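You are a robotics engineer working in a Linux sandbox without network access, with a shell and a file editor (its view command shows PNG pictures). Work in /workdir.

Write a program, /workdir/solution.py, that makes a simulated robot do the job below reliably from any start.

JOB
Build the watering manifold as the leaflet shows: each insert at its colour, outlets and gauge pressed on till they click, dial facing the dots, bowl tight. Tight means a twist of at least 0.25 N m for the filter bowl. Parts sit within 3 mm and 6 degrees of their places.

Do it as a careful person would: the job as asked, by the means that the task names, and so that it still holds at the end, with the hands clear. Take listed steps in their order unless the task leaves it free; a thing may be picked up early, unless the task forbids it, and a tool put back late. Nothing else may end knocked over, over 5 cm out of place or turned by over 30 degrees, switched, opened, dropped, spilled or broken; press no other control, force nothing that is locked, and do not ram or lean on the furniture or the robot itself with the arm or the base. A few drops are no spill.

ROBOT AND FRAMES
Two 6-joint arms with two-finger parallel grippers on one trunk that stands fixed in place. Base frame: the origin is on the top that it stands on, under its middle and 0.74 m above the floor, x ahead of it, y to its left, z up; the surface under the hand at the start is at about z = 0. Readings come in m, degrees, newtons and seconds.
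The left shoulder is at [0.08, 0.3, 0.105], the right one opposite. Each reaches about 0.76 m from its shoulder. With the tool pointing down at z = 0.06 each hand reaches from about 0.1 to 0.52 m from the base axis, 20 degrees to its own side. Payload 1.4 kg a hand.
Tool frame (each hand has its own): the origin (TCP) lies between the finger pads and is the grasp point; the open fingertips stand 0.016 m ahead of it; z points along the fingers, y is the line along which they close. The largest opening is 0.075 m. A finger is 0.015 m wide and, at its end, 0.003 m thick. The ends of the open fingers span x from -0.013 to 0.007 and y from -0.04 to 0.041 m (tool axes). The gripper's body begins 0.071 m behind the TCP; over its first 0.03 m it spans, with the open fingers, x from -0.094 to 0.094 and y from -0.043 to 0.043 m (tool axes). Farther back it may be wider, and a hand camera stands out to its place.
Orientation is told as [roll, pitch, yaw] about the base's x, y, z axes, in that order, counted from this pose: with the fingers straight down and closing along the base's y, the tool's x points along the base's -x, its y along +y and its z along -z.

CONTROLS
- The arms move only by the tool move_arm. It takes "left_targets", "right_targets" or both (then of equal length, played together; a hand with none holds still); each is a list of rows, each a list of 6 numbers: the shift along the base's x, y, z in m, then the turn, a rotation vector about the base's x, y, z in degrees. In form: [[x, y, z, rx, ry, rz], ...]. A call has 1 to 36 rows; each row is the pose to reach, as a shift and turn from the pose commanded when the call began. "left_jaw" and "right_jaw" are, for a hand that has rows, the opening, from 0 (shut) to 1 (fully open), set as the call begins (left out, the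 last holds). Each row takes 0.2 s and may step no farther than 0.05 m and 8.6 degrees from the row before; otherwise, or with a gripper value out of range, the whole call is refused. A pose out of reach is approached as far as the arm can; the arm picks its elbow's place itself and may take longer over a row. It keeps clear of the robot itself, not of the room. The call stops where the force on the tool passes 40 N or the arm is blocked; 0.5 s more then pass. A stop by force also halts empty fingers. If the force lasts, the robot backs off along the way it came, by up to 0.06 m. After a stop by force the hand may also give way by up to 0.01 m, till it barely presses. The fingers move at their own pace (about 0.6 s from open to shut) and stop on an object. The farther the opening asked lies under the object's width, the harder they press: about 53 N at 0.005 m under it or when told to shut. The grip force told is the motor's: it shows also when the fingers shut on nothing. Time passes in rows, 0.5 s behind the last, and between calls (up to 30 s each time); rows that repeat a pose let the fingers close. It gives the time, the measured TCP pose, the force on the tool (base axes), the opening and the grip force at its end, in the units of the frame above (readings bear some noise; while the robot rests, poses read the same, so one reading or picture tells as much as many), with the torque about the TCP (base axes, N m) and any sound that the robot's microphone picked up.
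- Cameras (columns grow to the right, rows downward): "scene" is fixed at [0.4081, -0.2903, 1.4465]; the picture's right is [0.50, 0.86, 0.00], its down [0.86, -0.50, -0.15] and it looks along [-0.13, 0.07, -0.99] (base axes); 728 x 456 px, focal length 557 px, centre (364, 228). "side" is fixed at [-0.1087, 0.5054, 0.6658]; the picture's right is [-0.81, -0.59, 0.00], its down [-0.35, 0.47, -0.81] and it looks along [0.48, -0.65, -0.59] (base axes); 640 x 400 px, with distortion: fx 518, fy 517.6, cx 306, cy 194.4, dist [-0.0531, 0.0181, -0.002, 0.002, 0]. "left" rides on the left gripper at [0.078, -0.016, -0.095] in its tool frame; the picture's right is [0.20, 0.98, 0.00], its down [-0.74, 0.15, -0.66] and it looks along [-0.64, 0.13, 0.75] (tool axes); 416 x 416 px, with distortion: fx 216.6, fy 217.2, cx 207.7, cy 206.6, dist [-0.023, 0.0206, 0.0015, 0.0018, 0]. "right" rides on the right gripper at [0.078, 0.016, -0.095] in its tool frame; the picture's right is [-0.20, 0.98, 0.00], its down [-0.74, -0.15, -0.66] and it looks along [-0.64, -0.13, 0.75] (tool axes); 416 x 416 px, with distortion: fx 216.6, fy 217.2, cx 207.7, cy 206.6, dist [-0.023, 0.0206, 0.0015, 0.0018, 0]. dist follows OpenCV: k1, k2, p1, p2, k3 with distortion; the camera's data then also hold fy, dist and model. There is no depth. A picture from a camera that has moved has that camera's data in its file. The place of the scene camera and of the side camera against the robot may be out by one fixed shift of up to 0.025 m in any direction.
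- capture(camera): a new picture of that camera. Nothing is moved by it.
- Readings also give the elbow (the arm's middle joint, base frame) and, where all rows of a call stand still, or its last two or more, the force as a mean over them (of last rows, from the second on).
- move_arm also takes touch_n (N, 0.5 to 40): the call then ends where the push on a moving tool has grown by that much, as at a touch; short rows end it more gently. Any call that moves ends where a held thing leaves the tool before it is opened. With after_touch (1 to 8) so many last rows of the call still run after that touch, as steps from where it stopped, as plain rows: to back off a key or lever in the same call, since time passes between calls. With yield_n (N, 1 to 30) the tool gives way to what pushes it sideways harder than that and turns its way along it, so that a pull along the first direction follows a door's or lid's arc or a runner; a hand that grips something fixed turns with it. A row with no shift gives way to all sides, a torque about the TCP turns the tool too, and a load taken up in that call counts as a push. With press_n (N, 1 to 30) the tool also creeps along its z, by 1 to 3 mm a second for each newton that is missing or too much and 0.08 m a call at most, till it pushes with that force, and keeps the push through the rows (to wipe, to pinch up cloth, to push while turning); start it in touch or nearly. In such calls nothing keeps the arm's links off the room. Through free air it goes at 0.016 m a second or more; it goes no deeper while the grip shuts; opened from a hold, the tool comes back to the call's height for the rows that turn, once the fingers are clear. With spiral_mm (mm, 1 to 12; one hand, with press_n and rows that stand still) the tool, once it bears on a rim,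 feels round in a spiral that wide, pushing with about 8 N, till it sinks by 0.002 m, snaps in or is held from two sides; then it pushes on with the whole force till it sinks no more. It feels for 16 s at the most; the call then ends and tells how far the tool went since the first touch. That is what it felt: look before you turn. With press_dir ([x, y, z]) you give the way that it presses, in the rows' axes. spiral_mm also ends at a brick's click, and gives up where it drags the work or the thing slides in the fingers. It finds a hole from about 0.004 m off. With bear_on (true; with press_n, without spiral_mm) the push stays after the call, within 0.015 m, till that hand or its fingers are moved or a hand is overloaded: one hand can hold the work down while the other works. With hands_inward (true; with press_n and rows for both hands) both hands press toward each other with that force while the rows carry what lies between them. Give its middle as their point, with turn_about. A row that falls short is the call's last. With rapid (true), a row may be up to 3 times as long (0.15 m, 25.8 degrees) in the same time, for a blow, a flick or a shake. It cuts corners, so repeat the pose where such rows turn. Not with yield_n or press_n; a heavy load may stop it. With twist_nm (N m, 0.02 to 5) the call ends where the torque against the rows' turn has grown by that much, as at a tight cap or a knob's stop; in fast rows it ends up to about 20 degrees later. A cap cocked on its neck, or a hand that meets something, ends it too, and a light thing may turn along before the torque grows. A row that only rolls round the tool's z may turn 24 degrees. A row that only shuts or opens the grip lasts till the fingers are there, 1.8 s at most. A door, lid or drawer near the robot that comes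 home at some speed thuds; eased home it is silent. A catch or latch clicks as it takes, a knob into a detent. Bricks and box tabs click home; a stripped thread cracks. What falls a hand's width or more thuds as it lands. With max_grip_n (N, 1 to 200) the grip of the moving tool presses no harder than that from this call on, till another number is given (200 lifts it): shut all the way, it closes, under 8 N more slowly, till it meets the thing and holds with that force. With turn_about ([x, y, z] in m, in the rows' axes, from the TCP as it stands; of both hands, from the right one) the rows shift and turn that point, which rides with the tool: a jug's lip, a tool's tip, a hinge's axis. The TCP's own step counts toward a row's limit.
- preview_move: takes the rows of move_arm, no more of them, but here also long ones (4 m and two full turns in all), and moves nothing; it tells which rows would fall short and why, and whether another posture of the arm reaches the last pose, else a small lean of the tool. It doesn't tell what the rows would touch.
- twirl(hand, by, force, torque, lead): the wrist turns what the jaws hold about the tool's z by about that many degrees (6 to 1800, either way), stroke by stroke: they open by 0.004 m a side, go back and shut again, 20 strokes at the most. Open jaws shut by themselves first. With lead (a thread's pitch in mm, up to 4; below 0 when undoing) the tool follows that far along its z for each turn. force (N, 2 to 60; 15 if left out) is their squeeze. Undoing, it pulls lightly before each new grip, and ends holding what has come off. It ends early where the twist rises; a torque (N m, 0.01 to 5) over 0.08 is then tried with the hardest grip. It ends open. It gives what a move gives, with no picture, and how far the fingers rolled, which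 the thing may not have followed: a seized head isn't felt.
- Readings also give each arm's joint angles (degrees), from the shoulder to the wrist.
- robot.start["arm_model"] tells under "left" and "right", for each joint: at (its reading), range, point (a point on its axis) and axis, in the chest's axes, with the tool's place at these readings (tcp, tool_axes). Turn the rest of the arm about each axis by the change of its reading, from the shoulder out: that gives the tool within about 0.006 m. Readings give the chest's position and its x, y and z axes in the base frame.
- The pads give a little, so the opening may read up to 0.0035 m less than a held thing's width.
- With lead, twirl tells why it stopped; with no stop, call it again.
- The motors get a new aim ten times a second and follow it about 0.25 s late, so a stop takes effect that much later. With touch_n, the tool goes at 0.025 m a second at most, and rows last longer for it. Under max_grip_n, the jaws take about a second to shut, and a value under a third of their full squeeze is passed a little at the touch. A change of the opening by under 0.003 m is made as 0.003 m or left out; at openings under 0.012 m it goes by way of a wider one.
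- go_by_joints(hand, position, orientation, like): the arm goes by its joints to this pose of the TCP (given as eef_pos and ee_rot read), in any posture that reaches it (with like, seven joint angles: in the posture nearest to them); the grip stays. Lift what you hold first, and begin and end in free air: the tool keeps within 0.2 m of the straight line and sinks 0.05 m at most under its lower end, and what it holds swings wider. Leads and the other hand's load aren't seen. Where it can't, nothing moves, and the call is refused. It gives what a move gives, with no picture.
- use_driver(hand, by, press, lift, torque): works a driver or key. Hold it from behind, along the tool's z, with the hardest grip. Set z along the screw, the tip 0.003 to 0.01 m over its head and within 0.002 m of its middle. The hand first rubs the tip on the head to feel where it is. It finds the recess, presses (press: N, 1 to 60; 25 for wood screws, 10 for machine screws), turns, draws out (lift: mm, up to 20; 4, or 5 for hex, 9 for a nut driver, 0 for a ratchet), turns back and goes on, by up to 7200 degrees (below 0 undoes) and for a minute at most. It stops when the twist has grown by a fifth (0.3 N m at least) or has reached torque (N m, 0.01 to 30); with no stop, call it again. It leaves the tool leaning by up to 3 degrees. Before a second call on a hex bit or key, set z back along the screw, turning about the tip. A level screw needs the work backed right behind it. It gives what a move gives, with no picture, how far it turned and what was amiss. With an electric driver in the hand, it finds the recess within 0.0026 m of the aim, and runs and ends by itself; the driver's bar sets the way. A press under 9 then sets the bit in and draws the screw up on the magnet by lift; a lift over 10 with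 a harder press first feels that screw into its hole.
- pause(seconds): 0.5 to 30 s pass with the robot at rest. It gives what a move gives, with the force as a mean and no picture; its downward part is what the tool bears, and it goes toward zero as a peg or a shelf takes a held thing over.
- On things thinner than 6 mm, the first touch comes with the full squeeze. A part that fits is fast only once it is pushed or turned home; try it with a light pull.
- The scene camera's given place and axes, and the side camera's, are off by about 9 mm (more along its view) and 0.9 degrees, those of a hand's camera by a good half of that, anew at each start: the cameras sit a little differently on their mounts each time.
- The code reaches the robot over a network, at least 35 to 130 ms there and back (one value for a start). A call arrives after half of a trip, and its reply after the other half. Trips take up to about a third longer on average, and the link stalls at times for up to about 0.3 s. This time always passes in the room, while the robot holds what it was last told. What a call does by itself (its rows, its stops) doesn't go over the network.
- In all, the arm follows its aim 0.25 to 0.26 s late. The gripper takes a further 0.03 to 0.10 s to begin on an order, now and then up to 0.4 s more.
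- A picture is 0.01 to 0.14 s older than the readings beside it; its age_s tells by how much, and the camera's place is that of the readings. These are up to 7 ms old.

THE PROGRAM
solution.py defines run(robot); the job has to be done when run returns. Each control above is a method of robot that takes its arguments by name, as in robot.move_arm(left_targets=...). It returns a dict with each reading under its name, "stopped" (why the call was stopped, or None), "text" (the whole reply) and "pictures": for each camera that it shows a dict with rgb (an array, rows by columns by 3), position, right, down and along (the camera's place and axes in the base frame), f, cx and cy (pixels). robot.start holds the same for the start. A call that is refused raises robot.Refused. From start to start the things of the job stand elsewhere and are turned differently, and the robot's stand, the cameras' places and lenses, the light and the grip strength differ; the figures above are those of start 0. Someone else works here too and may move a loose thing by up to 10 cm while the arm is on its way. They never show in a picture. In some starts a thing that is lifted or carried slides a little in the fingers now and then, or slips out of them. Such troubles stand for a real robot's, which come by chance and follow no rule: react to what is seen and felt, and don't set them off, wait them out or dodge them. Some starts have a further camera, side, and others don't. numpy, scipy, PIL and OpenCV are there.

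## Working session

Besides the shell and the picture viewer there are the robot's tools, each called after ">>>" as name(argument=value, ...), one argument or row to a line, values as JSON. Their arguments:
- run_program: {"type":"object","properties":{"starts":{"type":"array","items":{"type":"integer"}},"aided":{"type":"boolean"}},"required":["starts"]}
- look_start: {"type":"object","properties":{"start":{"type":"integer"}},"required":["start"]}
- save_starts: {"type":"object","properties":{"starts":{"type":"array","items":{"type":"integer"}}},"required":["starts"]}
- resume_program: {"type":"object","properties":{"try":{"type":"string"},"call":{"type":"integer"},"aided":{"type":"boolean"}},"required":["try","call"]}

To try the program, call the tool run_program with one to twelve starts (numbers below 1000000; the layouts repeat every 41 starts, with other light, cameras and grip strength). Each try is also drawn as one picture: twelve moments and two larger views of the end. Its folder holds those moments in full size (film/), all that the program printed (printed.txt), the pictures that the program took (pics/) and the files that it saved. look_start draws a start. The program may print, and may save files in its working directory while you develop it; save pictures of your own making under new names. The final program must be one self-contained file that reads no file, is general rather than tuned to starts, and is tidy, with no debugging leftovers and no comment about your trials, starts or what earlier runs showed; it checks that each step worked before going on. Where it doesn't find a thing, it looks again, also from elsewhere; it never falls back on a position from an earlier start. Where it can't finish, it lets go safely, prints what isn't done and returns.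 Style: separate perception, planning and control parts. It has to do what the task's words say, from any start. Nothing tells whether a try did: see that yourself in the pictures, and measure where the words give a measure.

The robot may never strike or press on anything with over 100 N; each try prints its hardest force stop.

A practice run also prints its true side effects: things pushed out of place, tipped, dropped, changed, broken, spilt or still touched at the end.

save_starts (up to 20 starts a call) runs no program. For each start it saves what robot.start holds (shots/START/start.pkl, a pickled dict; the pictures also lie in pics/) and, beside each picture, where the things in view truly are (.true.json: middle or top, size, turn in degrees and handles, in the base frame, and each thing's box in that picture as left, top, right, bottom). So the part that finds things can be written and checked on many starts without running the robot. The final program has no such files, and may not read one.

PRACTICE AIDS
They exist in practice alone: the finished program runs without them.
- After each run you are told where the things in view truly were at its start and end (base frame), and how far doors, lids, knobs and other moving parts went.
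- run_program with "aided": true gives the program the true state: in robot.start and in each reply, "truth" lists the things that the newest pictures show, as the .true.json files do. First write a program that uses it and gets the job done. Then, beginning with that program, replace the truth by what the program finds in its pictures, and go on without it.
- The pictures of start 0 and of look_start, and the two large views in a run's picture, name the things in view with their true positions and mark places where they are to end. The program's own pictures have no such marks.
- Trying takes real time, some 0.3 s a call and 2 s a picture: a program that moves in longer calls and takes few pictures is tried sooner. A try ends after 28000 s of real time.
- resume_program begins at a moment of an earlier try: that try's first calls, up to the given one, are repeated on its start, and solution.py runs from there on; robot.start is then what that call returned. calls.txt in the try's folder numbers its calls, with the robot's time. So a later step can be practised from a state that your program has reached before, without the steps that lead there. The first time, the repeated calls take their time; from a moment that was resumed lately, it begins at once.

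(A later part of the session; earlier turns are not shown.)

View /workdir/v/a.png

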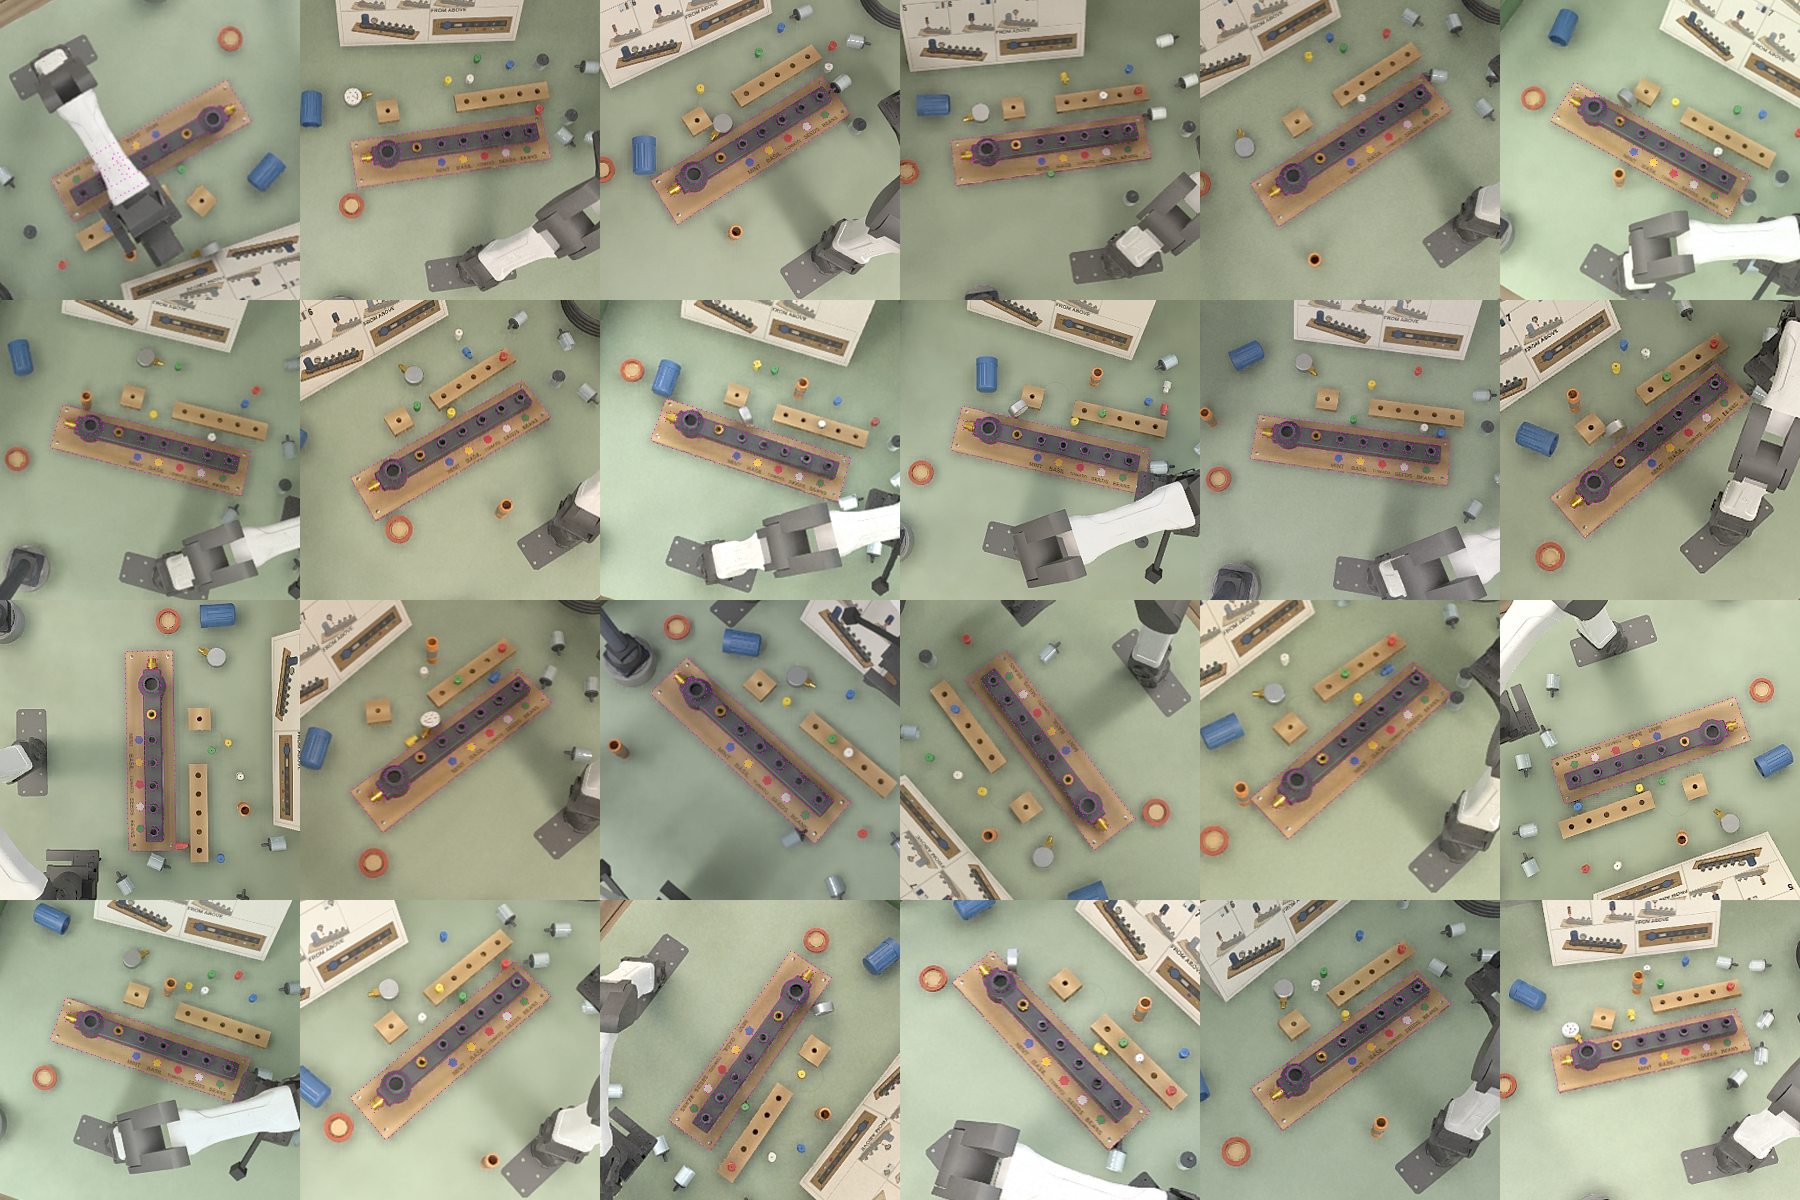

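```bash
cd /workdir && ls && wc -l src/*.py
```

```text
__pycache__
ba.py
ba0.pkl
ba1.pkl
ba2.pkl
ba2.py
ba3.py
boards.pkl
build.py
d2.py
dev.py
fing.pkl
fing.py
fing2.pkl
fing2.py
kin.py
km.py
materials.txt
mont.py
pics
play.py
runs
shots
sol.py
solution.py
src
start0
t1.py
tab.py
v
xlib.py
  168 src/a_geometry.py
  159 src/b_models.py
  411 src/c_perception.py
  738 total
```

```bash
cd /workdir && cat src/a_geometry.py src/b_models.py
```

```text
"""Builds the watering manifold as its leaflet shows.

The order is the leaflet's: inserts, outlets, seal ring, filter screen, bowl, gauge.
The file has these parts: geometry, models, perception, planning, control and the job.
Lengths are in mm and angles in degrees; a pose is a 4 x 4 matrix. The world frame is the
robot's base frame with the bench top at z = 0.
"""
import itertools
from dataclasses import dataclass, field

import cv2
import numpy as np
from scipy.spatial.transform import Rotation

cv2.setNumThreads(1)

# ======================================================================================
# Geometry
# ======================================================================================

UP = np.array([0.0, 0.0, 1.0])
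RAD = np.pi / 180


def shift(x=0.0, y=0.0, z=0.0):
    pose = np.eye(4)
    pose[:3, 3] = x, y, z
    return pose


def turn(axis, angle):
    """Pose turned about the x (0), y (1) or z (2) axis."""
    i, j = (axis + 1) % 3, (axis + 2) % 3
    pose = np.eye(4)
    pose[i, i] = pose[j, j] = np.cos(angle * RAD)
    pose[j, i] = np.sin(angle * RAD)
    pose[i, j] = -pose[j, i]
    return pose


def flat(x, y, yaw, z=0.0):
    return shift(x, y, z) @ turn(2, yaw)


def inverse(pose):
    out = np.eye(4)
    out[:3, :3] = pose[:3, :3].T
    out[:3, 3] = -out[:3, :3] @ pose[:3, 3]
    return out


def place(pose, points):
    return np.asarray(points, float) @ pose[:3, :3].T + pose[:3, 3]


def nudged(pose, step, about=None):
    """The pose after a shift and a rotation vector in world axes, turning about a point."""
    about = pose[:3, 3] if about is None else about
    rotation = cv2.Rodrigues(np.asarray(step[3:], float) * RAD)[0]
    out = np.eye(4)
    out[:3, :3] = rotation @ pose[:3, :3]
    out[:3, 3] = rotation @ (pose[:3, 3] - about) + about + step[:3]
    return out


def gap(start, end, local=(0, 0, 0)):
    """Shift of a point that rides with the pose, and rotation vector, from start to end."""
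    rotation = Rotation.from_matrix(end[:3, :3] @ start[:3, :3].T).as_rotvec(degrees=True)
    return np.r_[place(end, local) - place(start, local), rotation]


def length(vector):
    return np.linalg.norm(vector, axis=-1)


def unit(vector):
    return vector / (length(vector)[..., None] + 1e-12)


def heading(vector):
    return np.arctan2(vector[1], vector[0]) / RAD


def lean(pose):
    """Angle between the pose's z axis and the vertical."""
    return np.arccos(np.clip(pose[2, 2], -1, 1)) / RAD


def wrap(angle):
    return (angle + 180) % 360 - 180


def circle(radius, z=0.0, count=32, x=0.0, y=0.0):
    angles = (np.arange(count) + 0.5) * 2 * np.pi / count
    return np.c_[x + radius * np.cos(angles), y + radius * np.sin(angles), np.full(count, float(z))]


def corners(low, high):
    return np.array(list(itertools.product(*zip(low, high))), float)


def along(points, spacing):
    """Points spread evenly along a polyline, and the line's direction at each."""
    points = np.asarray(points, float)
    spots, directions = [], []
        count = max(1, round(length(b - a) / spacing))
        spots.append(a + np.outer((np.arange(count) + 0.5) / count, b - a))
        directions.append(np.tile(unit(b - a), (count, 1)))
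    return np.vstack(spots), np.vstack(directions)


# ----- The arm. Joints: swing, three pitches, side bend, roll about the tool's z. -----

DOWN = np.diag([-1.0, 1.0, -1.0, 1.0])
ARM_BASE = {"left": np.array([60.0, 300.0, 105.0]), "right": np.array([60.0, -300.0, 105.0])}
JOINT_AXIS = (2, 1, 1, 1, 0, 2)
JOINT_AT = ((0, 0, 0), (20, 0, 0), (0, 0, 264), (-60, 0, 245), (0, 0, 74), (0, 0, 0))
TCP_AT = np.array([44.0, 0.0, 166.3])
JOINT_LOW = np.array([-148.0, -88, 2, -88, -88, -118])
JOINT_HIGH = np.array([148.0, 118, 175, 88, 88, 118])


def hand_pose(point, yaw, pitch=0.0):
    """Fingers down, turned by yaw; a positive pitch raises the hand's camera."""
    return flat(point[0], point[1], yaw, point[2]) @ DOWN @ turn(1, pitch)


def link_poses(side, joints):
    """Poses of the six links and, last, of the tool."""
    pose, poses = shift(*ARM_BASE[side]), []
    for axis, at, angle in zip(JOINT_AXIS, JOINT_AT, joints):
        step = turn(axis, angle)
        step[:3, 3] = at
        pose = pose @ step
        poses.append(pose)
    return poses + [pose @ shift(*TCP_AT)]


def forward(side, joints):
    return link_poses(side, joints)[-1]


def solve_joints(side, tool):
    """Joint angles that give the tool's pose with the elbow up, or None if it is too far."""
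    wrist = place(tool, -TCP_AT) - ARM_BASE[side]
    swing = heading(wrist)
    local = turn(2, -swing) @ tool
    pitch = np.arctan2(local[0, 2], local[2, 2]) / RAD % 360
    bend = -np.arcsin(np.clip(local[1, 2], -1, 1)) / RAD
    roll = heading((turn(0, -bend) @ turn(1, -pitch) @ local)[:3, 0])
    upper, fore, hand = JOINT_AT[2][2], length(JOINT_AT[3]), JOINT_AT[4][2]
    out = length(wrist[:2]) - JOINT_AT[1][0] - hand * np.sin(pitch * RAD)
    high = wrist[2] - hand * np.cos(pitch * RAD)
    cosine = (out ** 2 + high ** 2 - upper ** 2 - fore ** 2) / (2 * upper * fore)
    if abs(cosine) > 1:
        return None
    fold = np.arccos(cosine)
    shoulder = (np.arctan2(out, high) - np.arctan2(fore * np.sin(fold), upper + fore * cosine)) / RAD
    elbow = (fold + np.arctan2(-JOINT_AT[3][0], JOINT_AT[3][2])) / RAD
    return np.array([swing, shoulder, elbow, pitch - shoulder - elbow, bend, roll])


def joint_margin(joints):
    """Degrees left to the nearest joint's end; negative where there is no such posture."""
    if joints is None:
        return -90.0
    return min((joints - JOINT_LOW).min(), (JOINT_HIGH - joints).min())


# ======================================================================================
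# Models: what the things look like and how much room they take
# ======================================================================================

@dataclass
class Piece:
    """A convex piece of one material. A face has a normal and shows only from that side."""
    material: str
    points: np.ndarray
    level: float
    normal: np.ndarray = None


@dataclass
class Solid:
    """A box, or an upright cylinder, for keeping clear of."""
    pose: np.ndarray
    half: np.ndarray
    is_round: bool = False

    def distance(self, points):
        local = np.abs((points - self.pose[:3, 3]) @ self.pose[:3, :3])
        if self.is_round:
            beyond = np.c_[np.hypot(local[:, 0], local[:, 1]), local[:, 2]] - self.half[1:]
        else:
            beyond = local - self.half
        return length(np.maximum(beyond, 0)) + np.minimum(beyond.max(1), 0)


@dataclass
class Shape:
    """Pieces stacked along z, with the foot at z = 0."""
    pieces: list = field(default_factory=list)
    solids: list = field(default_factory=list)

    def drum(self, material, radius, low, high, bevel=0.0, x=0.0):
        rings = [(radius, low + bevel), (radius, high - bevel)]
        rings += [(radius - bevel, low), (radius - bevel, high)] if bevel else []
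        points = np.vstack([circle(r, z, x=x) for r, z in rings])
        self.pieces.append(Piece(material, points, (low + high) / 2))
        half = np.array([radius, radius, (high - low) / 2])
        self.solids.append(Solid(shift(x, 0, (low + high) / 2), half, True))
        return self

    def block(self, material, low, high):
        low, high = np.array(low, float), np.array(high, float)
        self.pieces.append(Piece(material, corners(low, high), (low[2] + high[2]) / 2))
        self.solids.append(Solid(shift(*(low + high) / 2), (high - low) / 2))
        return self

    def face(self, material, points, normal=UP):
        """Paints a flat patch on the piece that was added last."""
        self.pieces.append(Piece(material, points, self.pieces[-1].level, np.array(normal, float)))
        return self

    @property
    def points(self):
        return np.vstack([piece.points for piece in self.pieces])

    @property
    def middle(self):
        points = self.points
        return (points.min(0) + points.max(0)) / 2


# ----- The manifold. Its frame lies on the bench under the middle port; x runs from the
# filter head along the ports, and the dots are on the -y side. -----

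COLOURS = ("blue", "yellow", "red", "white", "green")
PORT_X = (-100.0, -50.0, 0.0, 50.0, 100.0)
GAUGE_X, HEAD_X = -155.0, -220.2
BOARD_LOW, BOARD_HIGH = (-299.7, -61.7, 0.0), (148.8, 44.6, 12.0)
DOT_Y, DOT_RADIUS = -33.85, 8.93
BODY_HALF, BODY_TOP, HEAD_RADIUS = 18.56, 42.0, 29.6
PORT_TOP, GAUGE_PORT_TOP, NECK_TOP = 55.0, 57.0, 59.5


def board_shape():
    top = BOARD_HIGH[2]
    shape = Shape().block("wood", BOARD_LOW, BOARD_HIGH)
    for colour, x in zip(COLOURS, PORT_X):
        shape.face(colour, circle(DOT_RADIUS, top, x=x, y=DOT_Y))
    shape.block("dark", (-254, -BODY_HALF, top), (120, BODY_HALF, BODY_TOP))
    shape.drum("dark", HEAD_RADIUS, top, BODY_TOP, x=HEAD_X)
    shape.block("brass", (-282, -10, 16), (-254, 10, 37))
    shape.drum("dark", 18.5, BODY_TOP, NECK_TOP, x=HEAD_X)
    shape.drum("brass", 11, BODY_TOP, GAUGE_PORT_TOP, x=GAUGE_X)
    for x in PORT_X:
        shape.drum("dark", 10.5, BODY_TOP, PORT_TOP, x=x)
    return shape


def insert_shape(colour):
    return Shape().drum(colour, 5.2, 0, 12, 0.7).drum(colour, 8.5, 12, 28, 0.7)


def gauge_shape():
    """The dial faces -y."""
    shape = Shape().drum("brass", 4.8, 0, 13, 0.7).drum("brass", 8.5, 13, 24)
    dial = shift(z=45) @ turn(0, 90)
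    shape.pieces.append(Piece("steel", place(dial, np.vstack([circle(22, -10), circle(22, 10)])), 45))
    shape.solids.append(Solid(dial, np.array([22.0, 22, 10]), True))
    return shape.face("white", place(dial, circle(20, 10)), (0, -1, 0))


def leaflet_shape():
    """A sheet that leans back from its lower edge, which runs along x."""
    sheet = turn(0, LEAFLET_SLOPE)
    points = place(sheet, corners((-LEAFLET_HALF, 0, 0), (LEAFLET_HALF, LEAFLET_TALL, 0)))
    solid = Solid(sheet @ shift(0, LEAFLET_TALL / 2, -40), np.array([LEAFLET_HALF, LEAFLET_TALL / 2, 40]))
    return Shape([Piece("white", points, 0)], [solid])


def case_shape():
    shape = Shape().block("green", (-172, -77, 0), (172, 77, 115))
    shape.solids.append(Solid(shift(z=130), np.array([60.0, 10, 15])))
    return shape


LEAFLET_HALF, LEAFLET_TALL, LEAFLET_SLOPE = 200.0, 300.0, 60.0
BOARD = board_shape()
SHAPES = {
    **{colour: insert_shape(colour) for colour in COLOURS},
    "outlet": Shape().drum("glass", 14.5, 0, 34).drum("dark", 15, 34, 37.5, 0.5)
                     .drum("dark", 3.6, 37.5, 53, 1),
    "ring": Shape().drum("red", 28, 0, 6).face("hollow", circle(20, 6)),
    "screen": Shape().drum("orange", 12, 0, 20).drum("steel", 11.7, 20, 50).drum("orange", 12, 50, 70),
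    "bowl": Shape().drum("blue", 25.5, 0, 20).face("shade", circle(19.5), -UP)
                   .drum("blue", 24.5, 20, 77, 2),
    "gauge": gauge_shape(),
    "rest": Shape().drum("wood", 23, 0, 8).drum("wood", 16, 8, 11),
    "strip": Shape().block("wood", (-110, -20, 0), (110, 20, 18)),
    "holder": Shape().block("wood", (-25, -25, 0), (25, 25, 22)),
    "case": case_shape(),
    "leaflet": leaflet_shape(),
    "hose": Shape().drum("dark", 125, 0, 64).face("hollow", circle(85, 64)),
}

# ----- A finger, in the tool frame; its thickness counts outward from the pad. -----

FINGER_TIP, FINGER_FRONT = 16.0, 5.0
FINGER_Z = np.array([16, 14, 10, 0, -10, -20, -30, -40, -47, -62])
FINGER_THICK = np.array([2.6, 3.0, 3.7, 5.49, 7.21, 11.22, 15.44, 19.62, 22.5, 23.0])
FINGER_BACK = np.array([-4.0, -6.4, -11.1, -21.88, -30.59, -39.42, -48.21, -57.0, -75.0, -94.0])
FULL_OPENING = 75.0


def pad_recess(z):
    return -0.54 + 0.06 * (FINGER_TIP - z)


def finger_points(sign, opening, rows):
    """Corners of the stretch of one finger between the given rows of its profile."""
    z, back, thick = FINGER_Z[rows], FINGER_BACK[rows], FINGER_THICK[rows]
    points = np.vstack([np.c_[x + 0 * z, y, z] for x in (FINGER_FRONT, back) for y in (pad_recess(z), thick)])
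    points[:, 1] = sign * (points[:, 1] + opening / 2)
    return points
```

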